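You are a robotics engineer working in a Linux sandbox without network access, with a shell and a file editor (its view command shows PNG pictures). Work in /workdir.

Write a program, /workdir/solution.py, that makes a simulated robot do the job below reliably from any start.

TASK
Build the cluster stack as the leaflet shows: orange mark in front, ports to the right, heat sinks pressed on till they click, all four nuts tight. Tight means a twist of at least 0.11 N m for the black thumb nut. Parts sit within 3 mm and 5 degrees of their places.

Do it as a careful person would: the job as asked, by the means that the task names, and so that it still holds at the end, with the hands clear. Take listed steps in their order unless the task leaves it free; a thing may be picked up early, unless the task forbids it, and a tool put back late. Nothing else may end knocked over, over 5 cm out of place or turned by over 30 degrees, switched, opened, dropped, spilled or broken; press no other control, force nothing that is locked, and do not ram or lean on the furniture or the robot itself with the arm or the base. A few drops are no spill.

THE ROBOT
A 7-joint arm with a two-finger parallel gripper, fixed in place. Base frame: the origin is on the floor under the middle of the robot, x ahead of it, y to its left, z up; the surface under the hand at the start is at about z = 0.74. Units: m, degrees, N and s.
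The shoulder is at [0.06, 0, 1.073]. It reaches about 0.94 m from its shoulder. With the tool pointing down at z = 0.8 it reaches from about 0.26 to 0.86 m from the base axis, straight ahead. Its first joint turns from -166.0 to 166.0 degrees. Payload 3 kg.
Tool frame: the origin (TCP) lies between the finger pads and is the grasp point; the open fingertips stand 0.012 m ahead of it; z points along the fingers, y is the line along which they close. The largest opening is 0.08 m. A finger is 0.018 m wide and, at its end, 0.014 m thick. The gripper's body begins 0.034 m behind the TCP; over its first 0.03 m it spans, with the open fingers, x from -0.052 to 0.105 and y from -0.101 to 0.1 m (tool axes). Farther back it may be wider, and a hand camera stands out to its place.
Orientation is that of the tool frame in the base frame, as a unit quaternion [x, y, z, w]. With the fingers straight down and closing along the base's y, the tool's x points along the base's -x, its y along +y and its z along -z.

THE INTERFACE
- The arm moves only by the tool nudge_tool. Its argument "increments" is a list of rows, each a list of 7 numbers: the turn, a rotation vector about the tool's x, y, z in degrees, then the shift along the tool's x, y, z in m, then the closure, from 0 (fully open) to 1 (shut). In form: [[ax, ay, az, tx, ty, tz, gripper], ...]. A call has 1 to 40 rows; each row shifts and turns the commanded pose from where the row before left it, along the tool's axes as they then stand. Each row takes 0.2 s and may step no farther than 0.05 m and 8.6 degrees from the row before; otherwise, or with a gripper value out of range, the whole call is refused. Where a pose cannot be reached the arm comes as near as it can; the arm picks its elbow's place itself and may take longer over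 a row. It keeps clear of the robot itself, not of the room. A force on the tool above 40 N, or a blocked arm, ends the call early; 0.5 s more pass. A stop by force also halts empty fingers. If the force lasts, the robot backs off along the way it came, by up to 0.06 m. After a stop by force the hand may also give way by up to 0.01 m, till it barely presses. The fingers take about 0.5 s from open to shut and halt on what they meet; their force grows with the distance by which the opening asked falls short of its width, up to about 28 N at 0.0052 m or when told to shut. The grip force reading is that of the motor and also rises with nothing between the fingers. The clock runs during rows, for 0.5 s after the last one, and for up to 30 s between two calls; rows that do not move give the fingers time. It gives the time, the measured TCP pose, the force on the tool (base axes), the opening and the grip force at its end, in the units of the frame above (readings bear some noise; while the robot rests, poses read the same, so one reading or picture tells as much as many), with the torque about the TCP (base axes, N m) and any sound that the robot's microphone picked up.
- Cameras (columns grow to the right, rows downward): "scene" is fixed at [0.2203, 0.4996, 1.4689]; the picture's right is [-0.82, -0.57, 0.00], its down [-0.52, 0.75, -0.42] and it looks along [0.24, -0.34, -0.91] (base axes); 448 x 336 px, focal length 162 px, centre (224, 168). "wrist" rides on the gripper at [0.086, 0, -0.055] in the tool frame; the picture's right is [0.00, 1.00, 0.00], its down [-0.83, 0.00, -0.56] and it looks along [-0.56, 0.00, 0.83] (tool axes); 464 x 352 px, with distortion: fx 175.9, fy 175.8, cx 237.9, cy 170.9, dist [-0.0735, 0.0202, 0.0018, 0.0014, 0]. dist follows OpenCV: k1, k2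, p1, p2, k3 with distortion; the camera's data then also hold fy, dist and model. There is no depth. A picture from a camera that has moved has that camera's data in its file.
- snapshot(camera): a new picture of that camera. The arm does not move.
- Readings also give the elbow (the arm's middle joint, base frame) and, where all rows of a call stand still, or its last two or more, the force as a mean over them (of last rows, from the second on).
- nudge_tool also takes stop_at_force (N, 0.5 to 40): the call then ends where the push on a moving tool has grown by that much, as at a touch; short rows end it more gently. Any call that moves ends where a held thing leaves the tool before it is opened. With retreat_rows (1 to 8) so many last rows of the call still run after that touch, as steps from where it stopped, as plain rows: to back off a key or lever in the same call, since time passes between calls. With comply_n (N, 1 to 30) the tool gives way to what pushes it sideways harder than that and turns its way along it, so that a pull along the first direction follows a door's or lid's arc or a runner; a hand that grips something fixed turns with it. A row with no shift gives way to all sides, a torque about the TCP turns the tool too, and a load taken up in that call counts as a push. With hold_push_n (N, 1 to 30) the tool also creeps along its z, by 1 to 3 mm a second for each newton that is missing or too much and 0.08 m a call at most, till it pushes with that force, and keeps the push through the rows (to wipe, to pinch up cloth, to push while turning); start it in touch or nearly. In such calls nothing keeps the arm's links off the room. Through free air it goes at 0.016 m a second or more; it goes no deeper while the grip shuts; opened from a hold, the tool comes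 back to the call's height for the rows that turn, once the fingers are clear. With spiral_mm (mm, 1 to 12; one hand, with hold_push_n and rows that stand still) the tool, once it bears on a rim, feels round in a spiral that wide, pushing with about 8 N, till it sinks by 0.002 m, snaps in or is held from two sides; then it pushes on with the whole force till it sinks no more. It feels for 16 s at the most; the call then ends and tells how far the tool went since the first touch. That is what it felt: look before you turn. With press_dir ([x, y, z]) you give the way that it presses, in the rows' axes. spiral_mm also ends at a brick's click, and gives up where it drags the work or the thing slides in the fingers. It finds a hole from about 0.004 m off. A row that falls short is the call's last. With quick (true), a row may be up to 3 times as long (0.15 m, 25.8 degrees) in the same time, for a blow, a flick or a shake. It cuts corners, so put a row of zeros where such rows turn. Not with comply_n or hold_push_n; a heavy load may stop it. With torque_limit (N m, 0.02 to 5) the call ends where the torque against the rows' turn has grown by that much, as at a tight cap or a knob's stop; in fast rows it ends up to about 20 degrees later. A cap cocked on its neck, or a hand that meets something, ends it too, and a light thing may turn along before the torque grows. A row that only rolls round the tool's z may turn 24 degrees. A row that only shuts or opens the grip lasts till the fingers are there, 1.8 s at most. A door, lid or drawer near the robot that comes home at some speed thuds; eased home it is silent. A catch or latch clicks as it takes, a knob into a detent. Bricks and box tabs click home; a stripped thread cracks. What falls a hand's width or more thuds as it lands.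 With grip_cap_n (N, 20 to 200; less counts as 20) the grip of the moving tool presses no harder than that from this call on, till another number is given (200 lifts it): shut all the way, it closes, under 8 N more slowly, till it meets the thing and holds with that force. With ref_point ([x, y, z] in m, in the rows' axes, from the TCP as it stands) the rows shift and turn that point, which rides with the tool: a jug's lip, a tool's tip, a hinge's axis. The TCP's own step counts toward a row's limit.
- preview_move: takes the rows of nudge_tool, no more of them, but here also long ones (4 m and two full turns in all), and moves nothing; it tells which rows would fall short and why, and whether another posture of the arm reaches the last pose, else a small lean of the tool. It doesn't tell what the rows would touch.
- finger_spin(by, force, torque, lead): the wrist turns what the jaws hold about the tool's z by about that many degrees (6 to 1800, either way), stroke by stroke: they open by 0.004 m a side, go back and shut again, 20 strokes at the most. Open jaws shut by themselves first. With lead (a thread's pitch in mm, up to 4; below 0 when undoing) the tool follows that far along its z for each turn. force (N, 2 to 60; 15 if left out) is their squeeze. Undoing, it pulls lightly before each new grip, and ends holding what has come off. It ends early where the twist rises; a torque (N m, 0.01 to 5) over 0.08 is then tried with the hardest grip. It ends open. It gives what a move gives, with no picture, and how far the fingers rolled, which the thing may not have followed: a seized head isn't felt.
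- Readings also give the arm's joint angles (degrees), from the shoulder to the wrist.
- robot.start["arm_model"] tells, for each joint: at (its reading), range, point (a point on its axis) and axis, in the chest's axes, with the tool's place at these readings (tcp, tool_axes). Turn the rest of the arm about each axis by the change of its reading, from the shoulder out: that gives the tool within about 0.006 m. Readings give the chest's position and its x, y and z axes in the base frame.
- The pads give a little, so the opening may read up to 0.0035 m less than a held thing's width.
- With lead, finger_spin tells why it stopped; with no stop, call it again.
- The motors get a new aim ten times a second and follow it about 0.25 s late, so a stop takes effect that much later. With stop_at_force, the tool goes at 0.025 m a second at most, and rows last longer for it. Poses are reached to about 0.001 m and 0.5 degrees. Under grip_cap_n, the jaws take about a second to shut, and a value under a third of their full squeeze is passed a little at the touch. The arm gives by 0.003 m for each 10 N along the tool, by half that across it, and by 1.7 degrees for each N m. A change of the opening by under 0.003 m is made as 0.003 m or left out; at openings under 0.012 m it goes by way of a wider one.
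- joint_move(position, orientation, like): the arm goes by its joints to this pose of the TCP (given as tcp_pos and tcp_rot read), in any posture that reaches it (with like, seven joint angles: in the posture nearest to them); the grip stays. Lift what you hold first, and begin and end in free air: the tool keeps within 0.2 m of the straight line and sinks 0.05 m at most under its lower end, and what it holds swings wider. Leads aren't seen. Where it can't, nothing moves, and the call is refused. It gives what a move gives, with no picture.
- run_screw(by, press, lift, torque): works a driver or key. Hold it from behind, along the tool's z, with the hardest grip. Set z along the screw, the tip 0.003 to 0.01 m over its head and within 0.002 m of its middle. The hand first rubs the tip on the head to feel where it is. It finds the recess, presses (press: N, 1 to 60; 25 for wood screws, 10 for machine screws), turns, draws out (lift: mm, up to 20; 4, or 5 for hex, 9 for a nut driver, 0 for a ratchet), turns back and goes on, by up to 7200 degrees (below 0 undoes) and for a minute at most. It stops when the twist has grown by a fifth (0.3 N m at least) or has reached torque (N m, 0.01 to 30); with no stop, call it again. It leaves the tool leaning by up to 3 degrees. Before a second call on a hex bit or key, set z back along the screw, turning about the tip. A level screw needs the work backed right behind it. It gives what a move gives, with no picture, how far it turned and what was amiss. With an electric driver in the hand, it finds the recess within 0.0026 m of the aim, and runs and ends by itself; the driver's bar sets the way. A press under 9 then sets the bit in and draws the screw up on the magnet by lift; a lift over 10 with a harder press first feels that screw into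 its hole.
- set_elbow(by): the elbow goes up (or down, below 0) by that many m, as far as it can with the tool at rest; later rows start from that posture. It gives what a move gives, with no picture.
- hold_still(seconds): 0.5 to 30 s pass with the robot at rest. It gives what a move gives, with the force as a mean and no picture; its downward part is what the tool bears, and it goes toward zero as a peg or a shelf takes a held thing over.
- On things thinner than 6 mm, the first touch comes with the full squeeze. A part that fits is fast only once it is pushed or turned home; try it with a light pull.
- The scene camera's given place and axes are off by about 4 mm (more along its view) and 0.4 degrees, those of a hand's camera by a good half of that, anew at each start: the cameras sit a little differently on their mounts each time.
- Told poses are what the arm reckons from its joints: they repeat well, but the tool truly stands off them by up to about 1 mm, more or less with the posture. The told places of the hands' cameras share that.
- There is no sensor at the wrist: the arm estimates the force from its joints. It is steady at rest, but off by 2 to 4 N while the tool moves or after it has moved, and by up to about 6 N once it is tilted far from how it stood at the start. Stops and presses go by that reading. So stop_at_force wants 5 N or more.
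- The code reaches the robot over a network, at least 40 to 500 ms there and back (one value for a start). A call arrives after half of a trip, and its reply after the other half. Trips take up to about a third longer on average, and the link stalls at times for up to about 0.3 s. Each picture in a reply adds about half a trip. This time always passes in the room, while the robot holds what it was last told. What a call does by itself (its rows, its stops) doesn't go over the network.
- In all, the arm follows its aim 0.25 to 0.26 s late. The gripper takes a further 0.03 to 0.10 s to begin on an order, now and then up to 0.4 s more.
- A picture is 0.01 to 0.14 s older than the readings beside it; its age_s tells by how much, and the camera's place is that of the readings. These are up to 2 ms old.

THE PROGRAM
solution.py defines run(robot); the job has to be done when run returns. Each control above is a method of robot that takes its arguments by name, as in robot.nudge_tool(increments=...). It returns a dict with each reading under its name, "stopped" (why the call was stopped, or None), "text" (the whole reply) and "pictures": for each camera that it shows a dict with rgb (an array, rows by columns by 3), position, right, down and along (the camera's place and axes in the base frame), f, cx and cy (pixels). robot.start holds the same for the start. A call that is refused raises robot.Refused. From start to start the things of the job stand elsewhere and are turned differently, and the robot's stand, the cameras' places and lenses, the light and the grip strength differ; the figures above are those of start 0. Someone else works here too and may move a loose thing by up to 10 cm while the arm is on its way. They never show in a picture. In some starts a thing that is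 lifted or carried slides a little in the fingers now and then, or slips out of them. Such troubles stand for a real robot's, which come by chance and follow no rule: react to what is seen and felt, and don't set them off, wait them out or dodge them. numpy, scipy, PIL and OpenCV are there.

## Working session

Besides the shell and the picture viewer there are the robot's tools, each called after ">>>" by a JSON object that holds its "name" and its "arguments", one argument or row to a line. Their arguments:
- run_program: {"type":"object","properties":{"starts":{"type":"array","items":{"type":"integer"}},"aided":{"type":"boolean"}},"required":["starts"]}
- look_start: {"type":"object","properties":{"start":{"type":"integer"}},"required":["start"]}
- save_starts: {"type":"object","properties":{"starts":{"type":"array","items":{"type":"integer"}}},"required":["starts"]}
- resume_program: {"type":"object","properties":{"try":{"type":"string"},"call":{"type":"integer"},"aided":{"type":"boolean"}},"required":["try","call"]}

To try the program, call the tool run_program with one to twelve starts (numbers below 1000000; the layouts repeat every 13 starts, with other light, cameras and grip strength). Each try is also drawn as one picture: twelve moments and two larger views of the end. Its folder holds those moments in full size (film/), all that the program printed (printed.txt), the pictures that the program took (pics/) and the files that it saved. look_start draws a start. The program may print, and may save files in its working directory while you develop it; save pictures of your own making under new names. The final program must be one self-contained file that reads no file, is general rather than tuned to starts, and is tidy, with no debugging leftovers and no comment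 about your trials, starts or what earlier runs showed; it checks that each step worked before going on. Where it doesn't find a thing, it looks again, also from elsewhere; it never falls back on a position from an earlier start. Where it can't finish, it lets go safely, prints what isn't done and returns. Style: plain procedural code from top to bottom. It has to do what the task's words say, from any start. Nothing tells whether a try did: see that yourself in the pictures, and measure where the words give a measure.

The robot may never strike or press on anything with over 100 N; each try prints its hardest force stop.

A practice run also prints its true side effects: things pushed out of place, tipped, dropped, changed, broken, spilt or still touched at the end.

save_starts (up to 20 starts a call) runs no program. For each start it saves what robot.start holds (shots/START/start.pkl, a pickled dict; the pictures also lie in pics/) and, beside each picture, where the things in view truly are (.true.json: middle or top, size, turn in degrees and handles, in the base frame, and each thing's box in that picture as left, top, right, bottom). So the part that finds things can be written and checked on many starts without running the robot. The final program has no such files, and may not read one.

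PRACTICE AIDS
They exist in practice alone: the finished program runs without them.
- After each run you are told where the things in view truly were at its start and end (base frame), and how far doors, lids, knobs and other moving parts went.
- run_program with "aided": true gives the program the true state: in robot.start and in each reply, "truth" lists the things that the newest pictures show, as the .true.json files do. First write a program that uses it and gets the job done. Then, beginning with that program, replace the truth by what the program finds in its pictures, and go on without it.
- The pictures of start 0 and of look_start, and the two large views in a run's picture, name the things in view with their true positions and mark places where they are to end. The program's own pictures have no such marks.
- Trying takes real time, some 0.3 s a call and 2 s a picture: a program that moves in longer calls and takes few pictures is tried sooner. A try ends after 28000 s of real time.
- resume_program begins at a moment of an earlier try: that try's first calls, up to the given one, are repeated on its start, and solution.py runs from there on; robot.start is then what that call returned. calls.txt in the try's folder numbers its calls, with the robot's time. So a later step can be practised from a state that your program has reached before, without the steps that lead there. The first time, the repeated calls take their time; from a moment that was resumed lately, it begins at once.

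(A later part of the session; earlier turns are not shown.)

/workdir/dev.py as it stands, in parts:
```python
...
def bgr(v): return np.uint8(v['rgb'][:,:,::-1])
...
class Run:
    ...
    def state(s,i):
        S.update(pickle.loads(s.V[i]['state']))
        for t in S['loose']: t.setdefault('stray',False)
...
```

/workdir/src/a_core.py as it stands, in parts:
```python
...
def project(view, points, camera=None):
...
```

```bash
cd /workdir; cat src/f_plan.py src/g_map.py
```

```text
# ---------------------------------------------------------------- planning grasps

def about_z(yaws):
    return [pose(yaw=yaw) for yaw in yaws]


# Ways to grip a part: the point that comes between the pads, how far ahead of the TCP it may lie, the turns of the
# hand, the part's width there, and what that way costs.
PORTS, ALL_ROUND = (37.5, 0, PCB + 9), about_z(range(0, 360, 10))
END_ON = [pose(turn=(90, 0, 0)), pose(turn=(-90, 0, 0))]
BOARD_GRIPS = [(PORTS, (7.5, 9, 11), about_z((90, 270)), 21, 0), (PORTS, (7.5, 9, 11), about_z((0, 180)), 30, 3),
               *(((x, 0, 0.8), (7, 10), about_z((0, 180)), 58, 8) for x in (-35, -10, 15, 35))]
GRIPS = {"green": BOARD_GRIPS, "blue": BOARD_GRIPS,
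         "cover": [((x, 0, 2), (6.5, 9, 10.9), about_z((0, 180)), 58, abs(x) / 8) for x in (0, -14, 14, -28, 28, -40, 40)],
         "sink": [((0, 0, 10), (7, 9, 11, 13), about_z((0, 90, 180, 270)), 27, 0), ((0, 0, 7.5), (8, 13), END_ON, 15, 9)],
         "spacer": [((0, 0, 17.5), (7.5,), ALL_ROUND, 12, 0), ((0, 0, 13), (8, 11), ALL_ROUND, 12, 2),
                    ((0, 0, 11), (8, 11), END_ON, 22, 9)],
         "nut": [((0, 0, 7), (8, 10.5, 12.5), ALL_ROUND, 18, 0), ((0, 0, 5.5), (8, 11), END_ON, 11, 9)]}
LOOKS_ALIKE = {"green": about_z([0]), "blue": about_z([0]), "cover": about_z((0, 180)),
               "sink": about_z((0, 90, 180, 270)), "spacer": ALL_ROUND, "nut": ALL_ROUND}
LET_GO_ABOVE = {"green": (0, 2, 4), "blue": (0, 2, 4), "cover": (0, 3), "sink": (2, 3, 4, 5, 6, 7),
                "spacer": (5, 8, 11), "nut": [0]}


def lay_down(kind, grip, width):
    """The tool's pose that has a held part on the table at the origin, as near to upright as the hand allows."""
    heading, lean = tool_angles(inv(grip))
    for amount in [*np.arange(min(norm(lean), 62), 0, -3), 0]:
        tool = tool_pose((0, 0, 0), heading, amount * unit(lean))
        points = carry(tool @ grip, MODELS[kind]["hull"])
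        tool = shifted(tool, [*-points[:, :2].mean(0), S["table"] - points[:, 2].min()])
        lack = 0.5 - over_table(tool, width + 9)
        if lack < 1.5:
            break
    return shifted(tool, max(lack, 0) * UP)


def grasp_choices(kind, T):
    """All ways to grip a part from above, each with its cost. A way that leaves it more nearly upright costs less."""
    rolls = (0, -7, 7, -13, 13) if kind in FLAT else [0]
    skews = (0, -12, 12, -22, 22, -33, 33) if kind in ("cover", "sink") or (kind in SMALL and tilt_of(T) > 30) else [0]
    pitches = [pose(turn=(0, pitch, 0)) for pitch in range(-175, 181, 5)]
    for point, leads, turns, width, cost in GRIPS[kind]:
        at, toppled = pose(point), {}
        for (number, turn), pitch in itertools.product(enumerate(turns), range(len(pitches))):
            hand = at @ turn @ FINGERS_DOWN @ pitches[pitch]
            lean, slant, way = lean_of(T @ hand), lean_of(hand), (point, width, pitch, number * (kind in FLAT))
            if lean > 58:
                continue
            if way not in toppled:
                grip = inv(hand @ pose((0, 0, -leads[0])))
                toppled[way] = tilt_of(lay_down(kind, grip, width) @ grip) if slant > 20 else 0
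            for lead, roll, skew, spare in itertools.product(leads, rolls, skews, (9, 5)):
                yield {"part": T, "hand": T @ hand, "lead": lead, "roll": roll, "skew": skew, "spare": spare,
                       "width": width, "way": (*way, lead, roll),
                       "cost": cost + (lead - leads[0]) / 2 + (9 - spare) * 1.5 + toppled[way] / 3 + lean / 20
                       + (min(slant, 24) + 2 * abs(roll) + abs(skew)) / 8}


def make_grasp(choice):
    """Adds the tool's pose, the fingers' opening, and the part's pose in the hand once the fingers have shut."""
    hand, width, roll, skew = (choice[key] for key in ("hand", "width", "roll", "skew"))
    thin = width > 50
    back = pose((0, 0, thin * width / 2 * abs(np.sin(np.radians(roll))) - choice["lead"]))
    rolled = hand @ pose(turn=(roll, 0, 0))
    tool = nudged(rolled, np.array([0, 0, 0, 0, 0, skew])) @ back
    spread = width / np.cos(np.radians(skew)) + 18 * abs(np.tan(np.radians(skew))) + 0.15 * abs(roll)
    opening = min(spread + choice["spare"], 80)
    rise = max(0, 0.5 - over_table(tool, opening))
    x, _, z = carry(inv(shifted(tool, rise * UP)), hand[:3, 3])
    return dict(choice, tool=shifted(tool, rise * UP), opening=opening, cost=choice["cost"] + rise / 4,
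                grip=inv(shifted((rolled if thin else hand) @ back, rise * UP)) @ choice["part"],
                on_pads=abs(x) < 7 and z <= max(choice["lead"], 11) + 0.01)


def wrist_cost(tool):
    return abs(tool_angles(tool)[0] - bearing(tool[:3, 3]) - 25) / 90 + max(0, 20 - reach_left(tool)) / 5


def approach_gap(tool, opening, points):
    return min(clearance(tool @ pose((0, 0, -back)), opening, points) for back in (0, 10, 20, 32))


def placement(kind, grip, width, seat, near=None):
    """The tool's pose from which a held part is best let go onto its seat, or None. Near is a pose to keep to."""
    if lean_of(grip) > (4 if kind == "nut" else 18) or (kind == "nut" and abs(grip[0, 3]) > 1.5):
        return None
    points, best, most = hull_of(everything()), None, -99
    points = points[norm(points - S["base"]["pose"][:3, 3]) < 330]
    for turn, rise in itertools.product(LOOKS_ALIKE[kind], LET_GO_ABOVE[kind]):
        tool = shifted(S["base"]["pose"] @ seat @ turn @ inv(grip), rise * UP)
        worth = -wrist_cost(tool) - rise - (0 if near is None else 4 * (norm(turn_of(inv(near) @ tool)) > 5))
        if reach_left(tool) > 3 and worth + 10 > most:
            gap = clearance(tool, width + 6, points)
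            worth += 2 * min(gap, 2 if kind == "sink" else 5)
            if gap > 0.7 and worth > most:
                best, most = tool, worth
    return best


def plan_grasp(thing, seat=None):
    """The best clear grasp; if it can, one from which the part can go straight onto its seat."""
    kind, T = thing["kind"], thing["pose"]
    sides = [T, turned_about_middle(kind, T, (180, 0, 0))] if kind in EITHER_WAY_UP and tilt_of(T) > 30 else [T]
    points = hull_of(everything(but=thing))
    points, own = points[norm(points - T[:3, 3]) < 330], hull_of([thing])
    choices = sorted((choice for side in sides for choice in grasp_choices(kind, side)), key=lambda one: one["cost"])
    best, least, fits = None, np.inf, {}
    for grasp in map(make_grasp, choices[:20000]):
        if grasp["cost"] > least + 2:
            break
        tool, opening = grasp["tool"], grasp["opening"]
        cost = grasp["cost"] + wrist_cost(tool)
        if cost > least or not grasp["on_pads"] or reach_left(tool) < 2 or clearance(tool, opening, own) < 1:
            continue
        gap = approach_gap(tool, opening, points)
        if gap < 1.2:
            continue
        if seat is not None and grasp["way"] not in fits:
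            fits[grasp["way"]] = placement(kind, grasp["grip"], grasp["width"], seat) is not None
        cost += 2 * max(0, 5 - gap) + 7 * (not fits.get(grasp["way"], True))
        if cost < least - 0.05 and in_reach(tool):
            best, least = dict(grasp, gap=gap), cost
    return best


def on_desk(at, margin):
    """Whether a place lies among the things that were seen standing on the desk."""
    return cv2.pointPolygonTest(S["desk"], (float(at[0]), float(at[1])), True) > margin


def plan_set_down(avoid):
    """The tool's pose that lays the held part down on a free spot within easy reach."""
    held, here = S["held"], S["tool"][:3, 3]
    level = lay_down(held["kind"], held["grip"], held["width"])
    points, size = np.vstack([hull_of(everything()), avoid]), norm(MODELS[held["kind"]]["hull"][:, :2]).max()
    size += 0.6 * tilt_of(level @ held["grip"])
    spots = grid(np.arange(-300, 900, 15), np.arange(-800, 800, 15), [0])
    spots = spots[[abs(norm(spot[:2] - SHOULDER[:2]) - 570) < 170 and on_desk(spot, 5) for spot in spots]]
    free = cKDTree(points[:, :2]).query(spots[:, :2])[0] - size
    covered = cKDTree(S["covered"]).query_ball_point(spots[:, :2], size + 8, return_length=True) * 8 / (size + 8) ** 2
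    cost = (norm(spots[:, :2] - here[:2]) / 60 + np.maximum(0, 40 - free) / 3 + 12 * covered + 50 * (free < 6)
            + np.maximum(0, 200 - norm(spots[:, :2] - S["base"]["pose"][:2, 3])) / 12)
    for spot in spots[np.argsort(cost)][:80]:
        tools = [tool for tool in (pose(spot) @ turn @ level for turn in ALL_ROUND[::2]) if reach_left(tool) > 10]
        for tool in sorted(tools, key=lambda tool: wrist_cost(tool) + max(0, 60 - reach_left(tool)) / 20):
            landing = gap_to(MODELS[held["kind"]]["boxes"], carry(inv(tool @ held["grip"]), points))
            if landing > 6 and approach_gap(tool, held["width"] + 9, points) > 8 and in_reach(tool):
                return tool
    raise Mishap("there is no free spot on the desk")


# ---------------------------------------------------------------- keeping the map true

def at_bearing(angle, radius, z):
    return np.array([SHOULDER[0] + radius * np.cos(np.radians(angle)), radius * np.sin(np.radians(angle)), z])


def middle_of(thing):
    hull = MODELS[thing["kind"]]["hull"]
    return carry(thing["pose"], [0, 0, hull[:, 2].max() / 2])


def calibrate(base):
    """Pictures of the base from all sides tell where it stands and how the camera sits on the hand."""
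    S["base"], S["lens_shift"], views = base, np.eye(4), []
    target, points = base["pose"][:3, 3] + 30 * UP, hull_of(everything())
    for turn, tip in ((-80, 0), (0, 0), (0, -28), (0, 15), (80, -25), (80, 0), (160, 0)):
        yaw = bearing(target) + turn
        T = tool_pose((0, 0, 0), yaw, pose(yaw=yaw)[:3, 1] * -tip)
        poses = (shifted(T, target - carry(T @ S["mount"], [0, 0, distance])) for distance in (175, 190, 220))
        T = next((T for T in poses if reach_left(T) > 5 and room(T, points) > 14), None)
        if T is not None:
            go(T)
            views.append(look())
    T, _ = fit_edges(views, MODELS["base"], base["pose"], [5, 5, 5, 0, 0, 5], (), (10, 8, 6, 4, 3, 2, 2, 1.5), True)
    T[2, 3] -= np.clip(T[2, 3] - S["table"], -2, 2)
    T, support = fit_edges(views, MODELS["base"], T, [5, 5, 0, 0, 0, 5], (), (3, 2, 1.5, 1.5), True)
    if len(views) < 4 or support < 0.75:
        S["base"], S["lens_shift"] = None, np.eye(4)
        return False
    base["pose"], S["table"] = T, T[2, 3]
    return True


def look_from(places):
    """Pictures straight down from places given as bearing, radius and height above the table."""
    views = []
    for angle, radius, height in places:
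        go(tool_pose(at_bearing(angle, radius, S["table"] + height), angle))
        views.append(look())
    return views


def find_base():
    """Looks round from high up, then more closely at each thing that may be the base."""
    for angles in ((-35, 0, 35, 70), (55, 20, -15), (-70, -35, 0, 35, 70, 105)):
        S["loose"] = []
        far = look_from((angle, 460, 300) for angle in angles)
        white_balance(far)
        for guess in detect(far, "base", (300, 0), 750, [])[:3]:
            at = guess["pose"][:3, 3]
            if wood_round(far, at, 95) < 0.5:
                continue
            radius = np.clip(norm(at[:2] - SHOULDER[:2]) - 50, 400, 620)
            near = look_from((bearing(at) + aside, radius, 230) for aside in (14, 0, -14))
            S["loose"] = detect(far + near, "leaflet", at, 400, [])[:1]
            S["loose"] += detect(far + near, "tray", at, 600, S["loose"])[:1]
            if any(base["score"] > 0.55 and calibrate(base) for base in detect(near, "base", at, 130, S["loose"])[:1]):
                return
    raise Mishap("the base was not found")


def loose(kind):
    return [thing for thing in S["loose"] if thing["kind"] == kind]


def refresh(views, kinds, middle, half):
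    """Brings the map up to date for some kinds of things that stand upright within a square."""
    for kind in kinds:
        old = [thing for thing in loose(kind) if not thing["stray"]]
        forget(old)
        others = everything()
        left = SOUGHT[kind][0] - sum(thing["kind"] == kind for thing in [*others, S["held"] or S["base"]])
        new = detect(views, kind, middle, half, others)[:left + (kind in SMALL)] if left > 0 else []
        for thing in old:
            at = middle_of(thing)
            same = [other for other in new if norm(middle_of(other) - at) < (14 if kind in SMALL else 1e9)]
            for other in same:
                other["failures"] = thing["failures"]
            blockers = blockers_of(others, 1.5)
            in_view = sum(in_sight(view, [at + 12 * UP], blockers)[0] for view in views) >= min(2, len(views))
            gone = np.abs(at[:2] - middle[:2]).max() < half and in_view
            if not same and not (gone and colour_score(views, kind, thing["pose"], blockers) < 0.55):
                new.append(thing)
        S["loose"] += new


def survey(span):
    """Looks over the desk to either side of the base and maps what lies there. Returns the pictures."""
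    middle, views = bearing(S["base"]["pose"][:3, 3]), []
    for radius, way in ((450, 1), (610, -1), (770, 1)):
        for aside in way * np.linspace(-span, span, round(span / 85) + 1):
            T = viewpoint(at_bearing(middle + np.degrees(aside / max(radius, 600)), radius, S["table"]), 30, 0, 190)
            if T is not None:
                go(T)
                views.append(look())
    centre = at_bearing(middle, 640, S["table"])
    track_stack(best_views(views, S["base"]["pose"][:3, 3] + 12 * UP), 2)
    refresh(views, [*FLAT, *([] if loose("rest") else ["rest"]), *SMALL], centre, span + 150)
    plan, cells = plan_view(views, centre, span + 150, 0, 5)
    S["covered"] = cells[plan[..., WOOD] < 0.4][:, :2]
    if S["desk"] is None:
        sure = hull_of([thing for thing in everything() if thing["kind"] not in SMALL or thing["score"] > 1.6])
        S["desk"] = cv2.convexHull(np.float32(sure[sure[:, 2] < S["table"] + 30, :2]))
    return views


def fit_stack(views):
    base = S["base"]
    blockers = blockers_of([thing for thing in everything(but=base) if thing["kind"] not in ("leaflet", "tray")], 1)
    return fit_edges(views, MODELS["base"], base["pose"], [3, 3, 0.3, 0, 0, 3], blockers, (6, 4, 3, 2, 1.5))


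def base_shift(T):
    """How far the rods would be from where the map has them if the base stood at T."""
    rods = np.column_stack([RODS, np.zeros(4)])
    return norm(carry(T, rods) - carry(S["base"]["pose"], rods)).max()


def track_stack(views, error=0.0):
    """Measures the base again, from views that may err by so much. Returns False if it is not about where it was;
    then the map has the best new guess."""
    T, support = fit_stack(views)
    if support > 0.62:
        if base_shift(T) > error:
            S["base"]["pose"] = T
        return True
    for guess in detect(views, "base", S["base"]["pose"][:3, 3], 160, [])[:1]:
        S["base"]["pose"] = guess["pose"]
    return False


def sight_stack():
    for height in (95, 170, 95, 240, 95):
        views = look_round(S["base"]["pose"][:3, 3] + 25 * UP, 45, height)
        if track_stack(views) and height < 100:
            return views
    raise Mishap("the base is not to be seen")


# How far a held part is likely to be off, along and about the tool's axes.
SLIDES = {"green": [1, 1, 1, 2, 3, 2], "blue": [1, 1, 1, 2, 3, 2], "cover": [1, 1, 1, 2, 3, 2],
          "sink": [0.7, 0.5, 1.5, 0, 2, 1], "spacer": [0.4, 0.5, 2, 0, 1, 0], "nut": [0.4, 0.5, 2, 0, 1, 0]}


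def track_grip(views):
    """Measures whether the held part has slid in the fingers."""
    held = S["held"]
    kind, grip = held["kind"], FINGERS_DOWN @ held["grip"]
    views = [make_view_in_hand(view) for view in views]
    T, support = fit_edges(views, MODELS[kind], grip, SLIDES[kind])
    if support < 0.75 and tilt_of(grip) < 45:
        starts = [nudged(grip, np.array([x, 0, -z, 0, pitch, 0]))
                  for x, z, pitch in grid((0, -3, 3), (0, 3, 6), (0, -10, 10))]
        if kind in FLAT:
            starts = [*starts[::4], fit_colours(views[-1:], kind, grip, [5, 3, 5, 8, 10, 8], (), 12)[0]]
        wide = [2, 0.5, 2, 0, 6, 0] if kind in SMALL else [3, 3, 3, 6, 6, 6]
        other, better = max((fit_edges(views, MODELS[kind], start, wide) for start in starts), key=lambda fit: fit[1])
        if better > max(support + 0.15, 0.7):
            T, support = other, better
    hull = MODELS[kind]["hull"]
    moved = norm(carry(T, hull) - carry(grip, hull)).max()
    if support > 0.5 and tilt_of(grip) < 45 and (moved > 0.5 or not held["seen"]):
        held.update(grip=inv(FINGERS_DOWN) @ T, seen=support > 0.65)
    return moved, support


def make_view_in_hand(view):
    """The same picture as if the hand hung at the origin."""
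    view = dict(view, told=FINGERS_DOWN @ inv(view["tool"]) @ view["told"], tool=FINGERS_DOWN, held=[])
    view.pop("colours", None)
    return view


def near_stack(at, distance):
    return norm(at[:2] - S["base"]["pose"][:2, 3]) < distance


def look_at(at, radius, height):
    """Pictures of a place; where they show the base well, it is measured again, too."""
    views = look_round(at, radius, height)
    if near_stack(at, 200):
        T, support = fit_stack(views)
        if support > 0.7 and base_shift(T) > (1 if near_stack(at, 50) else 2.5):
            S["base"]["pose"] = T
    return views


def locate(thing):
    """Looks closely at a part and at what lies round it. Returns the part as it is now."""
    kind, at, failures = thing["kind"], middle_of(thing), thing["failures"] + 1
    views = look_at(at, *((40, 90) if kind in FLAT else (14, 70)))
    forget([thing] * thing["stray"])
    refresh(views, [kind] * (kind in FLAT) + list(SMALL), at, 110)
    near = sorted((other for other in loose(kind) if norm(middle_of(other) - at) < 30 or kind in FLAT),
                  key=lambda other: norm(middle_of(other) - at))[:1]
    forget(near)
    free = [2, 2, 2, 3, 3, 3] if kind in FLAT else [2, 2, 0.7, 0, 0, 3 * (kind == "sink")]
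    fits = [fit_edges(views, MODELS[kind], one["pose"], free, blockers_of(everything()), (3, 2, 1.5)) for one in near]
    found = [dict(one, pose=T) for one, (T, support) in zip(near, fits) if support >= 0.68]
    if not found:
        heights = np.arange(6, 100, 8)
        heights = heights[np.abs(heights + S["table"] - at[2]) < 25]
        found = detect_strays(views, kind, at, 70 if kind in FLAT else 45, heights, everything())
    S["loose"] += [dict(one, failures=failures) for one in (found or near * (failures < 2))[:1]]
    need(found, "it is not to be seen where it was")
    return S["loose"][-1]


def find_astray():
    """Looks for the part that has left the hand, in ever wider circles round that place."""
    kind, at = S["astray"]["kind"], middle_of(S["astray"])
    on_stack, views, found = near_stack(at, 110), [], []
    places = [(np.array([*at[:2], S["table"] + 10]), 45, 110, 110), (np.array([*at[:2], S["table"]]), 90, 190, 260)]
    if on_stack:
        places[0] = (S["base"]["pose"][:3, 3] + 25 * UP, 45, 110, 140)
    for middle, radius, height, half in places:
        views += look_at(middle, radius, height)
        found = detect_strays(views, kind, middle, half, range(6, 96 if on_stack else 40, 8), everything())
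        if found and found[0]["score"] > 0.6:
            break
    S["loose"] += found[:1]
    S["astray"] = None


def search(kind):
    """Looks over the whole desk for a part of a kind that the map lacks."""
    for span in (330, 520):
        views = survey(span)
        if not loose(kind):
            strays = detect_strays(views, kind, S["base"]["pose"][:3, 3], span, (6, 14, 30, 54), everything())
            S["loose"] += [thing for thing in strays if on_desk(middle_of(thing), -120)][:1 if kind in FLAT else 3]
        if loose(kind):
            return
    raise Mishap("none is to be seen")
```

```bash
cd /workdir; cat src/h_job.py
```

```text
# ---------------------------------------------------------------- picking up and laying down

def hover(tool, opening, within):
    """Stands ready 30 mm short of a pose. Returns the picture from there."""
    ready = tool @ pose((0, 0, -30))
    set_fingers(opening)
    go(ready)
    return settle(ready, within)


def close_in(tool):
    way = tool[:3, 2] * ((tool[:3, 3] - S["tool"][:3, 3]) @ tool[:3, 2])
    need(push(way, 2.5, 2.5) <= 2.5, "something is in the way of the fingers")


def withdraw(distance=30):
    move(S["aim"] @ pose((0, 0, -distance)), step=6)


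def let_go():
    opening, S["astray"] = min(80, S["held"]["width"] + 6.5), give_up_hold()
    set_fingers(opening)
    withdraw()


def take(thing, grasp):
    need(grasp, "the hand can't get at it")
    kind, tool = thing["kind"], grasp["tool"]
    view = hover(tool, grasp["opening"], 0.6)
    blockers = blockers_of(everything(but=thing))
    if not thing["stray"] and in_sight(view, [middle_of(thing) + 12 * UP], blockers)[0]:
        T, support = fit_edges([view], MODELS[kind], thing["pose"], [2, 2, 0, 0, 0, 2 * (kind in FLAT)], blockers)
        need(support > 0.45 and norm(T[:3, 3] - thing["pose"][:3, 3]) < 2.5, "it has been moved")
    close_in(tool)
    look()
    off = (inv(S["tool"]) @ tool)[:3, 3]
    set_fingers(0)
    need(abs(S["opening"] + 1 - grasp["width"]) < 3, "the fingers did not close on it")
    forget([thing])
    S["held"] = {"kind": kind, "grip": shifted(grasp["grip"], off * (1, 0, 1)), "width": grasp["width"], "seen": False}
    need(move(shifted(S["aim"], 30 * UP), step=5), "it does not come up")
    track_grip([look()])


def put_aside(avoid=np.zeros((0, 3))):
    """Lays the held part down on the desk; a spot where it stops too early is given up for another."""
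    for _ in range(3):
        go(shifted(plan_set_down(avoid), 25 * UP))
        track_grip([look()])
        shape = hull_of([held_thing(S["tool"])])
        if push(-min(shape[:, 2].min() - S["table"] + 0.5, over_table(S["tool"], S["opening"] + 9)) * UP, 2, 6) <= 6:
            break
        avoid = np.vstack([avoid, shape])
        move(shifted(S["aim"], 25 * UP), step=5)
    let_go()
    thing, S["astray"] = S["astray"], None
    if tilt_of(thing["pose"]) < (50 if thing["kind"] != "spacer" else 22):
        thing = new_thing(thing["kind"], pose([*thing["pose"][:2, 3], S["table"]], yaw_of(thing["pose"])))
    S["loose"].append(thing)


def fetch(kind, seat):
    """Picks up a part of this kind, a stray first. One that can't go onto its seat from that grasp is laid down
    again, nearer and more nearly upright."""
    for _ in range(6):
        if not loose(kind):
            search(kind)
        thing = locate(min(loose(kind), key=lambda thing: 300 * thing["failures"] - 400 * min(thing["score"], 1.6)
                           - 1200 * thing["stray"] + norm(middle_of(thing) - S["base"]["pose"][:3, 3])
                           + norm(middle_of(thing) - SHOULDER)))
        grasp = plan_grasp(thing, seat)
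        take(thing, grasp)
        square = not (thing["stray"] or grasp["roll"] or grasp["skew"])
        if (square or S["held"]["seen"]) and placement(kind, S["held"]["grip"], grasp["width"], seat) is not None:
            return
        put_aside(hull_of([thing]))
    raise Mishap("no grasp leads to its seat")


def gets_shut_in(thing, steps):
    """Whether the hand gets at a part now, but hardly once the stack has grown to its step."""
    if thing["kind"] not in GRIPS or not near_stack(middle_of(thing), 170):
        return False
    built, S["stack"] = S["stack"], steps[:max(k for k, (kind, _) in enumerate(steps) if kind == thing["kind"])]
    later, S["stack"] = plan_grasp(thing), built
    return (later is None or later["gap"] < 3.5) and plan_grasp(thing) is not None


def make_room(steps):
    """Lays aside the parts that the growing stack would shut in."""
    if S["astray"]:
        find_astray()
    for _ in range(6):
        thing = next((thing for thing in S["loose"] if gets_shut_in(thing, steps)), None)
        if thing is None:
            return
        thing = locate(thing)
        take(thing, plan_grasp(thing))
        put_aside(hull_of([thing]))


# ---------------------------------------------------------------- mounting the parts

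def line_up(seat, aside):
    """Brings the held part to hang just over its seat or rods. Returns the tool's pose in which to let go."""
    held, final = S["held"], None
    height = seat[2, 3] + 13 if held["kind"] == "sink" else ROD_TIP + 4
    for attempt in range(12):
        final = placement(held["kind"], held["grip"], held["width"], seat, final)
        need(final is not None, "it lies badly in the hand")
        above = shifted(final, aside + (S["base"]["pose"][2, 3] + height - (final @ held["grip"])[2, 3]) * UP)
        if norm((above - S["tool"])[:3, 3]) > 20 or norm(turn_of(inv(above) @ S["tool"])) > 12:
            go(shifted(above, 8 * UP))
        elif attempt and (correct(above, 0.4, 1 if attempt < 2 else 0.7) or attempt == 11):
            return final
        view = look()
        track_grip([view])
        if attempt == 0:
            T, support = fit_stack([view])
            if support < 0.45 or base_shift(T) > 3.5:
                track_grip(sight_stack())
    raise Mishap("it does not stay still")


def lower_onto(seat):
    """Takes the held part down to where it is let go; a nut goes as far as its thread."""
    kind = S["held"]["kind"]
    short = 5.5 if kind == "nut" else 2
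    for misses, aside in enumerate([(0, 0, 0), (0, 0, 0), *ring(0, 0, 0, 1.2, 5)[[0, 2, 4, 1, 3], :3]]):
        final = line_up(seat, np.array(aside))
        top = S["tool"][2, 3]
        left = push((final[2, 3] - top) * UP, 1.5)
        entered = top - S["tool"][2, 3] > 8
        if left > short and entered:
            left = push(-left * UP, 1, short)
        if left <= short:
            return
        need(not entered or (kind == "spacer" and left > 30) or kind in FLAT, "its seat is taken")
        if kind in ("spacer", "nut") and not entered:
            feel_grip()
        move(shifted(S["aim"], (top + 6 - S["tool"][2, 3]) * UP), step=4)
        if misses in (0, 3):
            track_grip(sight_stack())
    raise Mishap("it does not go on")


def feel_grip():
    """A part that stands on a rod's tip tells how deep it hangs in the fingers."""
    held, view = S["held"], make_view_in_hand(look())
    error = S["base"]["pose"][2, 3] + ROD_TIP - 0.7 - (S["tool"] @ held["grip"])[2, 3]
    if 0.8 < abs(error) < 6:
        felt = FINGERS_DOWN @ inv(S["tool"]) @ shifted(S["tool"] @ held["grip"], error * UP)
        held["grip"] = inv(FINGERS_DOWN) @ fit_edges([view], MODELS[held["kind"]], felt, [3, 0.5, 0.2, 0, 2, 0])[0]


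def press(most):
    """Presses harder step by step till it clicks, and eases off again."""
    start, S["heard"] = S["aim"], ""
    for _ in range(24):
        if "snap" in S["heard"] or S["reply"]["ft_force"][2] > most:
            break
        if not follow([shifted(S["aim"], -1.3 * UP)], rest=2):
            break
    move(shifted(start, -1.5 * UP), step=3)
    return "snap" in S["heard"]


def press_on_top(at, most):
    """Presses a place on the stack with the shut fingertips."""
    points = hull_of(everything())
    tools = [tool_pose(at + 12 * UP, yaw_of(S["base"]["pose"]) + yaw) for yaw in range(0, 360, 30)]
    tool = max(tools, key=lambda T: min(clearance(shifted(T, 3 * UP), 0, points), 3) - wrist_cost(T))
    hover(tool, 0, 0.6)
    push(-34 * UP, 1.5, 6)
    clicked = press(most)
    withdraw()
    return clicked


def fit_seated(views, kind, seat, blockers):
    """Where a part is as seen from its seat; None if it does not show there."""
    place = S["base"]["pose"] @ seat
    free = [2, 2, 3, *([3, 3, 3] if kind in FLAT else [0, 0, 4 * (kind == "sink")])]
    fits = [fit_edges(views, MODELS[kind], shifted(place, rise * UP), free, blockers) for rise in (0, 4, 9)]
    if kind == "sink":
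        fits.append(fit_small_part(views, kind, shifted(place, UP), blockers, (2, 2, 1, 0, 0, 6)))
    T, support = max(fits, key=lambda fit: fit[1])
    S["support"] = support
    return inv(place) @ T if support > 0.6 and colour_score(views, kind, T, blockers) > -1 else None


def measure_seated(kind, seat):
    """Looks at the stack and at a part that should be on it. A heat sink is measured from its board."""
    built, S["stack"] = S["stack"], S["stack"] + [(kind, seat)]
    try:
        views, blockers = sight_stack(), blockers_of(everything())
    finally:
        S["stack"] = built
    if kind == "sink":
        board, level = [step for step in built if step[0] in BOARDS][-1]
        off = fit_seated(views, board, level, blockers)
        need(off is not None, "the board is not on its seat")
        seat = level @ pose((*off[:2, 3], 0), yaw_of(off)) @ inv(level) @ seat
    return fit_seated(views, kind, seat, blockers_of(everything()))


def clip_on(seat, off):
    """Presses a heat sink that lies squarely on its chip till it clicks. Any other is to be picked up again."""
    thing = new_thing("sink", S["base"]["pose"] @ seat @ off, stray=True)
    square = norm(off[:2, 3]) < 1.1 and off[2, 3] < 2.8 and abs(wrap(yaw_of(off), 90)) < 3
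    if not (square and press_on_top(carry(thing["pose"], SINK * UP), 33)):
        S["loose"], S["astray"] = S["loose"] + [thing], None
        raise Mishap("it did not click" if square else "it does not lie squarely")


def check_clipped(seat):
    off = measure_seated("sink", seat)
    need(off is not None and norm(off[:3, 3]) < 2, "it is not on its chip")


def spin():
    """Runs the nut between the fingers down. Returns whether it came up tight."""
    for _ in range(3):
        reply = note(S["robot"].finger_spin(by=1800, lead=0.7, torque=0.15, force=15))
        S["aim"], S["closure"] = S["tool"], 1 - S["opening"] / 80
        if reply["stopped"]:
            break
    withdraw()
    turn = -45 - S["reply"]["joint angles"][6]
    follow([S["aim"] @ pose(yaw=turn * share) for share in np.linspace(0, 1, int(abs(turn) / 15) + 2)])
    return "twist" in str(reply["stopped"])


def tighten(seat):
    """Turns a nut with the hardest grip till the twist shows that it is tight."""
    for _ in range(4):
        off = measure_seated("nut", seat)
        need(off is not None, "a nut is missing")
        at = carry(S["base"]["pose"] @ seat, (off[2, 3] + 15) * UP)
        tool = tool_pose(at, bearing(at) + 50)
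        hover(tool, 27, 0.35)
        close_in(tool)
        follow([S["aim"] @ pose(yaw=2 * k) for k in range(1, 4)])
        set_fingers(0)
        need(abs(S["opening"] - 17) < 3, "the fingers did not close on the nut")
        tight = not follow([S["aim"] @ pose(yaw=1.5 * k) for k in range(1, 41)], torque_limit=0.16)
        if tight and off[2, 3] < 1:
            set_fingers(27)
            withdraw()
            return
        spin()
    raise Mishap("a nut does not come up tight")


def turn_to_front():
    """Takes the stack by its cover and turns it on the desk till the orange mark faces the robot."""
    for _ in range(5):
        sight_stack()
        B, points = S["base"]["pose"], hull_of(S["loose"])
        low = cKDTree(points[points[:, 2] < B[2, 3] + ROD_TIP, :2])
        places = sorted(grid(range(-70, 71, 5), range(-70, 71, 5), [0]), key=norm)
        slide = next((way for way in places if low.query((B[:3, 3] + way)[:2])[0] > 85), None)
        need(slide is not None, "there is no room to turn the stack")
        turn = wrap(bearing(B[:3, 3] + slide) - 90 - yaw_of(B))
        if abs(turn) < 3:
            return
        tools = [B @ pose((0, 0, STANDOFF + 2 * (PCB + SPACER) + 8), yaw) @ FINGERS_DOWN for yaw in (0, 180)]
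        tool = min((T for T in tools if reach_left(T) > 3),
                   key=lambda T: abs(tool_angles(T)[0] - bearing(T[:3, 3]) + turn - 45))
        heading = tool_angles(tool)[0] - bearing(tool[:3, 3])
        turn = np.clip(heading + turn, -90, 180) - heading
        hover(tool, 68, 0.6)
        close_in(tool)
        set_fingers(0)
        need(abs(S["opening"] - 57.3) < 3, "the fingers did not close on the cover")
        grip, slid = inv(S["tool"]) @ B, shifted(S["aim"], slide)
        follow(line(S["aim"], slid, 4) + line(slid, nudged(slid, np.array([0, 0, 0, 0, 0, turn])), 4, 4))
        set_fingers(68)
        S["base"]["pose"] = pose([*(S["tool"] @ grip)[:2, 3], B[2, 3]], yaw_of(S["tool"] @ grip))
        withdraw()
    raise Mishap("the stack does not turn")


def install(kind, seat):
    """One step of the leaflet. A part that has slipped out of the fingers may have landed on its seat."""
    if S["astray"] and S["astray"]["kind"] != kind:
        find_astray()
    if not S["astray"]:
        fetch(kind, seat)
        lower_onto(seat)
        if kind == "nut":
            S["astray"] = give_up_hold()
            spin()
        else:
            let_go()
    off = measure_seated(kind, seat)
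    if off is not None and kind in FLAT and (off[2, 3] > 1.5 or tilt_of(off) > 2):
        press_on_top(carry(S["base"]["pose"] @ seat @ off, CHIP if kind in BOARDS else COVER * UP), 10)
        off = measure_seated(kind, seat)
    if off is not None and kind == "sink":
        clip_on(seat, off)
    elif off is None or norm(off[:2, 3]) > 2 or off[2, 3] > (6 if kind == "nut" else 2):
        find_astray()
        raise Mishap("it is not on its seat")
    S["stack"], S["astray"] = S["stack"] + [(kind, seat)], None


def recover():
    """After a mishap: gets the hand empty and clear."""
    if not S["held"] and S["closure"] == 1:
        set_fingers(min(80, max(S["opening"], 12) + 7))
    withdraw()
    if S["held"]:
        move(shifted(S["aim"], 30 * UP), step=6)
        put_aside()


def keep_trying(name, tries, step, *arguments):
    """Does a step, and after a mishap does it again. Returns whether it worked."""
    for attempt in range(tries + 1):
        try:
            if attempt:
                recover()
            if attempt < tries:
                step(*arguments)
                return True
        except (Mishap, S["robot"].Refused) as mishap:
            print(f"{name}: {mishap}")
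    return False


def leaflet_steps():
    steps, z = [], STANDOFF
    for board in ("green", "blue"):
        steps += [(board, pose((0, 0, z))), ("sink", pose((*CHIP[:2], z + 2)))]
        steps += [("spacer", pose((x, y, z + PCB))) for x, y in RODS]
        z += PCB + SPACER
    return steps + [("cover", pose((0, 0, z)))] + [("nut", pose((x, y, z + COVER))) for x, y in RODS[[0, 2, 1, 3]]]


def build():
    """Returns what is left undone."""
    steps = leaflet_steps()
    if not (keep_trying("base", 2, find_base) and keep_trying("survey", 3, survey, 330)):
        return ["the whole stack"]
    for number, (kind, seat) in enumerate(steps):
        if number < 3:
            keep_trying("making room", 3, make_room, steps)
        if not keep_trying(kind, 10, install, kind, seat):
            return [kind for kind, _ in steps[number:]]
        if kind == "sink" and not keep_trying(kind, 3, check_clipped, seat):
            return [kind for kind, _ in steps[number:]]
    undone = [] if keep_trying("turning", 3, turn_to_front) else ["orange mark in front"]
    return undone + ["tight nut" for _, seat in steps[-4:] if not keep_trying("tightening", 3, tighten, seat)]


def run(robot):
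    S.update(robot=robot, closure=0.0, heard="", mounts=[], lens_shift=np.eye(4), table=740.0, desk=None,
             base=None, stack=[], loose=[], held=None, astray=None)
    note(robot.start)
    S["aim"] = S["tool"]
    look()
    undone = build()
    if S["held"]:
        keep_trying("letting go", 2, put_aside)
    move(shifted(S["aim"], max(0, S["table"] + 220 - S["aim"][2, 3]) * UP))
    print("Not done: " + ", ".join(undone) if undone else "The stack is built and its nuts are tight.")
```

```bash
cd /workdir; cat devrun.py inject.py dev.py lg.sh stray.py
```

```text
# ---- dev logging (not part of the final program)
import pickle,time,traceback,resource
np.set_printoptions(precision=1,suppress=True,linewidth=200)
LOG=[]; DEV={'tag':[],'truths':[],'calls':0,'t0':time.time(),'log':open('log.txt','w'),'views':open('views.pk2','wb')}
def dlog(*a): print('%4d %4.0f'%(DEV['calls'],S['reply']['t']),'  '*len(DEV['tag']),*a,file=DEV['log'],flush=True)
class Spy:
    def __init__(s,r): s.r=r; s.start=r.start; s.Refused=r.Refused
    def __getattr__(s,k):
        f=getattr(s.r,k)
        def g(**kw):
            DEV['calls']+=1; r=f(**kw)
            if k=='snapshot': DEV['truth']=r.get('truth'); DEV['truths'].append(DEV['truth'])
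            elif k=='preview_move': DEV.get('pv',0)<6 and dlog('preview',r['text'][:200]); DEV['pv']=DEV.get('pv',0)+1
            elif r.get('stopped') or 'heard' in r or ('out of reach' in r['text'] and k!='set_elbow') or k=='finger_spin' or 'torque_limit' in kw:
                dlog('!',k,str(r.get('stopped'))[:70],r.get('heard',''),'REACH' if 'out of reach' in r['text'] else '','F',r['ft_force'],'w',r['width'],'at',np.array(r['tcp_pos'])*1000,r.get('fingers rolled',''),'q7',r['joint angles'][6],'Tz',S['reply']['ft_torque'][2],r['ft_torque'][2])
            return r
        return g
_look=look
def look():
    v=_look()
    LOG.append(0); pickle.dump(dict({k:x for k,x in v.items() if k!='colours'},rgb=cv2.imencode('.jpg',np.uint8(v['rgb']),[cv2.IMWRITE_JPEG_QUALITY,98,cv2.IMWRITE_JPEG_SAMPLING_FACTOR,cv2.IMWRITE_JPEG_SAMPLING_FACTOR_444])[1],tag='/'.join(DEV['tag']),call=DEV['calls'],lens=S['lens_shift'],truth=DEV.get('truth'),state=state()),DEV['views'])
    v['n']=len(LOG)-1
    return v
def state(): return pickle.dumps({k:S.get(k) for k in('lens_shift','mount','table','desk','base','stack','loose','held','astray','gain','closure','aim')})
def sT(T): return 'None' if T is None else '%s y%.1f t%.1f'%(T[:3,3],yaw_of(T),tilt_of(T))
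NAMES={'green':'green node board','blue':'blue node board','cover':'vented cover','spacer':'white spacer','sink':'clip-on heat sink','nut':'black thumb nut'}
def tru(x):
    L=[t for tr in DEV['truths'][-4:] for t in tr or [] if t['name']==NAMES.get(x['kind'])]
    if not L or not x['stray']: return ''
    t=min(L,key=lambda t:norm(np.array(t['centre'])*1000-middle_of(x))); return ' |true d%s t%s y%s'%(np.array(t['centre'])*1000-middle_of(x),t['tilt'],t['yaw'])
def show(x):
    if isinstance(x,np.ndarray) and x.shape==(4,4): return sT(x)
    if isinstance(x,dict) and 'pose' in x: return '%s%s %s s%.2f%s'%('STRAY '*x['stray'],x['kind'],sT(x['pose']),x.get('score',0),tru(x))
    if isinstance(x,dict) and 'grip' in x: return 'grasp w%d slant%.0f lean%.0f lead%.1f r%d k%d gap%.1f reach%.0f c%.1f'%(x['width'],lean_of(x['grip']),lean_of(x['tool']),x['lead'],x['roll'],x['skew'],x['gap'],reach_left(x['tool']),x['cost'])
    if isinstance(x,tuple): return ' '.join(map(show,x))
    if isinstance(x,(float,np.floating)): return '%.2f'%x
    if isinstance(x,list): return '[%d]'%len(x)
    return str(x)
def spy(name,before=None,after=None):
    f=globals()[name]
    def g(*a,**k):
        if before: dlog(name,'v%d'%len(LOG),before(*a))
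        DEV['tag'].append(name)
        try: r=f(*a,**k)
        except Mishap as e:
            if not getattr(e,'said',0): dlog('MISHAP',e,'v%d'%len(LOG)); e.said=1
            raise
        finally: DEV['tag'].pop()
        if after: dlog(name,'->',after(r,*a))
        return r
    globals()[name]=g
R=lambda r,*a:show(r)
def mapline(*a): return ' '.join('%s(%.0f,%.0f|%.1f)'%(t['kind'][:3],*t['pose'][:2,3],t['score']) for t in S['loose'])
spy('calibrate',None,lambda r,b:'%s %s lens %s %s'%(r,show(b),S['lens_shift'][:3,3],turn_of(S['lens_shift'])))
spy('survey',show,mapline); spy('locate',None,R); spy('gets_shut_in'); _pg=plan_grasp; spy('plan_grasp',None,R); _pg2=plan_grasp; plan_grasp=lambda *a:(_pg if 'gets_shut_in' in DEV['tag'] else _pg2)(*a); spy('take'); spy('put_aside',lambda *a:'')
spy('install',lambda k,s:'%s %s real %.0f'%(k,s[:3,3],time.time()-DEV['t0'])); spy('fit_stack',None,lambda r,v:'v%d n%d %s %.2f'%(v[-1]['n'],len(v),sT(inv(S['base']['pose'])@r[0]),r[1]))
_tg=track_grip
def track_grip(v):
    r=_tg(v); g=S['held']['grip']
    if r[0]>.5 or r[1]<.7 or DEV['tag'][-1:]==['take']: dlog('grip v%d moved %.2f sup %.2f %s lean %.1f'%(v[-1]['n'],*r,g[:3,3],lean_of(g)))
    return r
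spy('line_up',None,lambda r,*a:'v%d'%len(LOG)); spy('find_astray',lambda:show(S['astray']),lambda r:show(S['loose'][-1])); spy('search',show,mapline)
spy('detect_strays',None,lambda r,V,k,*a:'v%d-%d '%(V[0]['n'],V[-1]['n'])+' ; '.join(map(show,r[:3])))
spy('fit_seated',None,lambda r,V,k,*a:'v%d %s %s %.2f'%(V[-1]['n'],k,sT(r),S['support']))
spy('lower_onto'); spy('press',None,lambda r,m:'%s'%r); spy('press_on_top',lambda *a:''); spy('spin',None,R); spy('tighten',show); spy('turn_to_front',lambda:'')
spy('recover',lambda:''); spy('feel_grip',lambda:''); spy('make_room')
_run=run
def run(robot):
    try: _run(Spy(robot))
    except Exception: DEV['log'].write(traceback.format_exc()); print(traceback.format_exc()[-600:])
    finally:
        DEV['views'].close(); dlog('end real %.0f cpu %.0f mem %d'%(time.time()-DEV['t0'],time.process_time(),resource.getrusage(0).ru_maxrss/1e3))


# ---- dev fault injection (not part of the final program)
P_DROP={'green':.5,'blue':.5,'cover':.6,'sink':.5,'spacer':.25,'nut':.4}; P_ODD=.35
_follow=follow; _install=install; _spin=spin
def install(kind,seat):
    if 'dice' not in DEV: DEV['dice']=np.random.default_rng(int(S['robot'].start['pictures']['wrist']['rgb'].sum()))
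    if DEV.get('step')!=len(S['stack']): DEV['step']=len(S['stack']); DEV['drop']=DEV['dice'].random()<P_DROP[kind]
    _install(kind,seat)
def follow(path,opening=None,rest=0,**o):
    d=DEV.get('dice')
    if S['held'] and DEV.get('drop') and not o and len(path)>6 and 'take' not in DEV['tag']:
        DEV['drop']=False; k=d.integers(0,len(path)); w=S['held']['width']; c=S['closure']; odd=d.random()<P_ODD
        if odd:
            k=min(k,3); _follow(path[:k+1]); T=S['aim']; y,_=tool_angles(T)
            up=shifted(T,(S['table']+150-T[2,3])*UP); move(up); move(nudged(up,np.r_[0,0,0,up[:3,1]*d.choice([-1,1])*d.uniform(25,45)])); path=[S['aim']]; k=0
        elif k: _follow(path[:k])
        tail=(list(path[k:k+3])+[path[-1]]*3)[:3]; rows=rows_for(tail+[tail[-1]]*4)
        for r in rows[:3]: r[6]=float(np.clip(1-(w+10)/80,0,1))
        dlog('INJECT',S['held']['kind'],'odd' if odd else '%d/%d'%(k,len(path)),'at',S['aim'][:3,3],'from stack %.0f'%norm(S['aim'][:2,3]-S['base']['pose'][:2,3]))
        h=S['held']; note(S['robot'].nudge_tool(increments=rows[:3])); S['aim']=tail[-1]
        return _follow([tail[-1]]*2)
    return _follow(path,opening,rest,**o)
def spin():
    note(S['robot'].finger_spin(by=180,lead=0.7,torque=0.15,force=15)); S['aim'],S['closure']=S['tool'],1-S['opening']/80; withdraw()
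    turn=-45-S['reply']['joint angles'][6]; follow([S['aim']@pose(yaw=turn*s) for s in np.linspace(0,1,int(abs(turn)/15)+2)])
def turn_to_front(): pass
def tighten(seat): pass
import pickle,glob,mont,time
exec(''.join(open(f).read() for f in sorted(glob.glob('/workdir/src/[a-y]_*.py'))))
np.set_printoptions(precision=2,suppress=True,linewidth=200)
def oldview(p):
    t=p['tcp']; T=np.eye(4); T[:3,:3]=Rotation.from_quat(t['tcp_rot']).as_matrix(); T[:3,3]=1000*np.array(t['tcp_pos'])
    v=make_view(p,T,t['width']*1000); v['truth']=p.get('truth'); v['tag']=p.get('tag'); return v
def draw(view,items,s=3,blockers=(),crop=None):
    im=cv2.resize(np.uint8(255*(view['rgb'][:,:,::-1]/255)**0.8),None,fx=s,fy=s,interpolation=cv2.INTER_CUBIC)
    allp=[]
    for model,T in items:
        rows,px,n=probes(view,model,T,blockers)
        if not len(rows): continue
        off,cl=find_edges(view,rows,px,n,2); allp.append(px)
        for p,o,c in zip(px,off,cl):
            cv2.circle(im,tuple(np.int32(((p+.5)*s-.5)*16)),20,(0,255,255) if c>.3 and abs(o)<.8 else (0,0,255),-1,cv2.LINE_AA,4)
    if crop and allp:
        c=np.vstack(allp); c=((c.min(0)+c.max(0))/2+.5)*s
        im=cv2.getRectSubPix(im,(crop,crop),(float(round(c[0]))-.5,float(round(c[1]))-.5))
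    return im
def lensinfo(): return np.r_[S['lens_shift'][:3,3],turn_of(S['lens_shift'])]
def load(run):
    d=glob.glob('/workdir/runs/%03d_*'%run)[0] if isinstance(run,int) else run
    V=pickle.load(open(d+'/views.pkl','rb'))
    for v in V: v['rgb']=np.float32(v['rgb'] if v['rgb'].ndim==3 else cv2.imdecode(v['rgb'],1)); v.setdefault('held',[])
    S['lens_shift']=V[-1]['lens']; return V
def resid(views,model,T,blockers=()):
    o=[];c=[]
    for v in views:
        rows,px,n=probes(v,model,T,blockers)
        if len(rows): a,b=find_edges(v,rows,px,n,1.5); o.append(a); c.append(b*rows[:,13])
    o=np.concatenate(o);c=np.concatenate(c); return np.sqrt(np.sum(c*np.minimum(o*o,.5))/c.sum()),np.sum(c*o)/c.sum()
def ortho(v,T,z,w,h,s=8):
    g=grid(np.arange(h/2,-h/2,-1/s),np.arange(-w/2,w/2,1/s))[:,::-1]
    px=project(v,carry(T,np.c_[g,np.full(len(g),z)]))
    im=sample(v['rgb'],px,cv2.INTER_CUBIC).reshape(int(h*s),int(w*s),3)
    return np.uint8(255*(np.clip(im[:,:,::-1],0,255)/255)**.8).copy()
def survey_data(L):
    d=glob.glob('/workdir/runs/02[12]_start%d'%(13+L))[0]; V=load(d); tr,B=pickle.load(open(d+'/truth.pkl','rb')); return V,tr,B
def bgr(v): return np.uint8(v['rgb'][:,:,::-1])
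NAMES={'base':'cluster base','green':'green node board','blue':'blue node board','cover':'vented cover','spacer':'white spacer','sink':'clip-on heat sink','nut':'black thumb nut'}
def truths(L):
    import maps
    V,tr,B=survey_data(L); out=[]
    for t in tr+maps.things(L):
        if not any(u['name']==t['name'] and norm(np.array(u['centre'])-t['centre'])<.006 for u in out): out.append(t)
    return out
def tposes(tr,kind):
    return [pose([t['centre'][0]*1000,t['centre'][1]*1000,t['foot_top_z'][0]*1000],t['yaw']) for t in tr if t['name']==NAMES.get(kind,kind)]
def mosaic(V,mid,half,z,cell):
    st=np.arange(half,-half,-cell); g=grid(mid[0]+st,mid[1]+st,[z]); A=0;W=1e-9
    for v in V:
        px=project(v,g); w=(worth(v,g)*sample(colours(v),px)[:,-1]/255.*((g-eye(v)[:3,3])@eye(v)[:3,2]>20))[:,None]**2
        A=A+sample(v['rgb'],px)*w; W=W+w
    return np.uint8((A/W).reshape(len(st),len(st),3)[:,:,::-1]).copy()
def drawmap(V,things,mid,half=450,cell=2,z=750):
    im=mosaic(V,mid,half,z,cell)
    for t in things:
        h=carry(t['pose'],MODELS[t['kind']]['hull']); h=h[h[:,2]<790]
        c=cv2.convexHull(np.int32(np.c_[mid[1]+half-h[:,1],mid[0]+half-h[:,0]]/cell)); cv2.polylines(im,[c],True,(255,0,255),1)
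    return im

class Run:
    def __init__(s,n,start=None):
        s.d=sorted(glob.glob('/workdir/runs/%03d_start%s'%(n,'*' if start is None else start)))[0]; s.V=[]
        if glob.glob(s.d+'/views.pkl'): s.V=pickle.load(open(s.d+'/views.pkl','rb')); return
        f=open(s.d+'/views.pk2','rb')
        try:
            while 1: s.V.append(pickle.load(f))
        except Exception: pass
    def __getitem__(s,i):
        if isinstance(i,slice): return [s[k] for k in range(*i.indices(len(s.V)))]
        v=dict(s.V[i]); v['rgb']=np.float32(cv2.imdecode(v['rgb'],1)); v['n']=i; return v
    def state(s,i):
        S.update(pickle.loads(s.V[i]['state']))
        for t in S['loose']: t.setdefault('stray',False)
    def show(s,idx,cols=4,scale=1,out='v/a.png'): mont.mont([bgr(s[i]) for i in idx],out,cols,scale)
#!/bin/sh
# lg.sh run start from to  (call numbers), compact
awk -v a=${3:-0} -v b=${4:-99999} '$1>=a && $1<=b' runs/$1_start$2/log.txt | sed 's/the force on the tool changed by as much as was aske/force/; s/nudge_tool stopped in//; s/  */ /g' | cut -c1-${W:-170}
from dev import *
def drawsolid(v,things,s=2,crop=420,c=None):
    im=cv2.resize(bgr(v),None,fx=s,fy=s,interpolation=cv2.INTER_CUBIC)
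    for k,t in enumerate(things):
        p=project(v,hull_of([t])); cv2.polylines(im,[cv2.convexHull(np.int32((p+.5)*s*16))],True,(255,0,255) if k==0 else (0,255,255),1,cv2.LINE_AA,4)
        if c is None: c=(p.mean(0)+.5)*s
    return cv2.getRectSubPix(im,(crop,crop),tuple(map(float,np.round(c if c is not None else [464,352]))))
def check(r,idx,kind,at=None,half=130,heights=range(6,96,8),si=None,all=False):
    V=[r[i] for i in idx]; r.state(idx[0] if si is None else si); S['loose']=[t for t in S['loose'] if t['kind']!=kind or (kind in SMALL and not t['stray'])]
    at=S['base']['pose'][:3,3] if at is None else at; t0=time.time(); S['tried']=[]
    F=detect_strays(V,kind,at,half,heights,everything())
    tr=[t for v in V for t in v['truth'] or [] if t['name']==NAMES[kind]]
    print(r.d[-11:],idx[0],kind,'%.1fs'%(time.time()-t0))
    for t in (S['tried'] if all or not F else F)[:5]:
        c=middle_of(t); u=min(tr,key=lambda u:norm(np.array(u['centre'])*1000-c)) if tr else None
        print('   ','OK' if any(t is f for f in F) else '--',c.round(),'tilt %.0f yaw %.0f s %.2f'%(tilt_of(t['pose']),yaw_of(t['pose']),t['score']),np.round(t['dbg'][0],2) if kind in SMALL else '',u and ((np.array(u['centre'])*1000-c).round(),u['tilt'],u['yaw']))
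    return [drawsolid(v,F,2,230) for v in V[:3]]
if __name__=='__main__':
    ims=[]
    ims+=check(Run(25,27),[37,38,39],'green',(560,540))
    ims+=check(Run(25,29),[304,305,306],'cover')
    ims+=check(Run(26,27),[37,38,39],'green',si=36)
    ims+=check(Run(25,38),[71,72,73],'sink')
    ims+=check(Run(25,38),[84,85,86],'sink')
    r=Run(25,32); ims+=check(r,[58,59,60],'sink',(600,400),si=50)
    ims+=check(Run(25,36),[313,314,315],'nut')
    r=Run(26,37)
    for i,at in ((71,None),(74,(484,604)),(82,(234,712)),(194,None),(197,(502,478))): ims+=check(r,[i,i+1,i+2],'sink',at,45 if at else 140)
    ims+=check(r,[156,157,158],'spacer')
    r=Run(26,38); r.state(54); ims+=check(r,[54,55,56],'sink',si=38)
    mont.mont(ims,'v/a.png',6,1)
```

```bash
cd /workdir; nproc; free -g | head -2; cat > /tmp/t.py <<'E'
import sys; sys.path.insert(0,'/workdir')
from stray import *
ims=[]
def big(r,i,at,s=5,crop=380):
    v=r[i]; r.state(i); p=project(v,np.array(at,float)); im=cv2.resize(bgr(v),None,fx=s,fy=s,interpolation=cv2.INTER_CUBIC)
    return cv2.getRectSubPix(im,(crop,crop),tuple(map(float,(p+.5)*s)))
for (n,s,i) in ((26,37,74),(26,37,194),(26,37,197),(25,38,71),(25,38,84),(25,32,58),(26,38,54)):
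    r=Run(n,s); print(n,s,i,r.V[i]['tag'],[(np.round(np.array(t['centre'])*1000),t['tilt'],t['yaw']) for t in r.V[i]['truth'] if 'sink' in t['name']])
E
python3 /tmp/t.py
```

```text
2
               total        used        free      shared  buff/cache   available
Mem:               3           0           3           0           0           3
26 37 74 install/locate []
26 37 194 install/find_astray [(array([397., 560., 771.]), 0, -137.0), (array([503., 477., 747.]), 180, -106.0)]
26 37 197 install/locate [(array([397., 560., 771.]), 0, -137.0), (array([503., 477., 747.]), 180, -106.0)]
25 38 71 recover [(array([461., 487., 773.]), 6, -79.0), (array([673., 446., 747.]), 0, -65.0)]
25 38 84 recover [(array([458., 489., 773.]), 5, -75.0), (array([469., 478., 786.]), 21, -9.0)]
25 32 58 install/locate [(array([600., 399., 756.]), 0, -20.0), (array([670., 537., 747.]), 0, -147.0)]
26 38 54 install/find_astray [(array([469., 469., 759.]), 0, -65.0), (array([673., 446., 747.]), 0, -65.0)]
```

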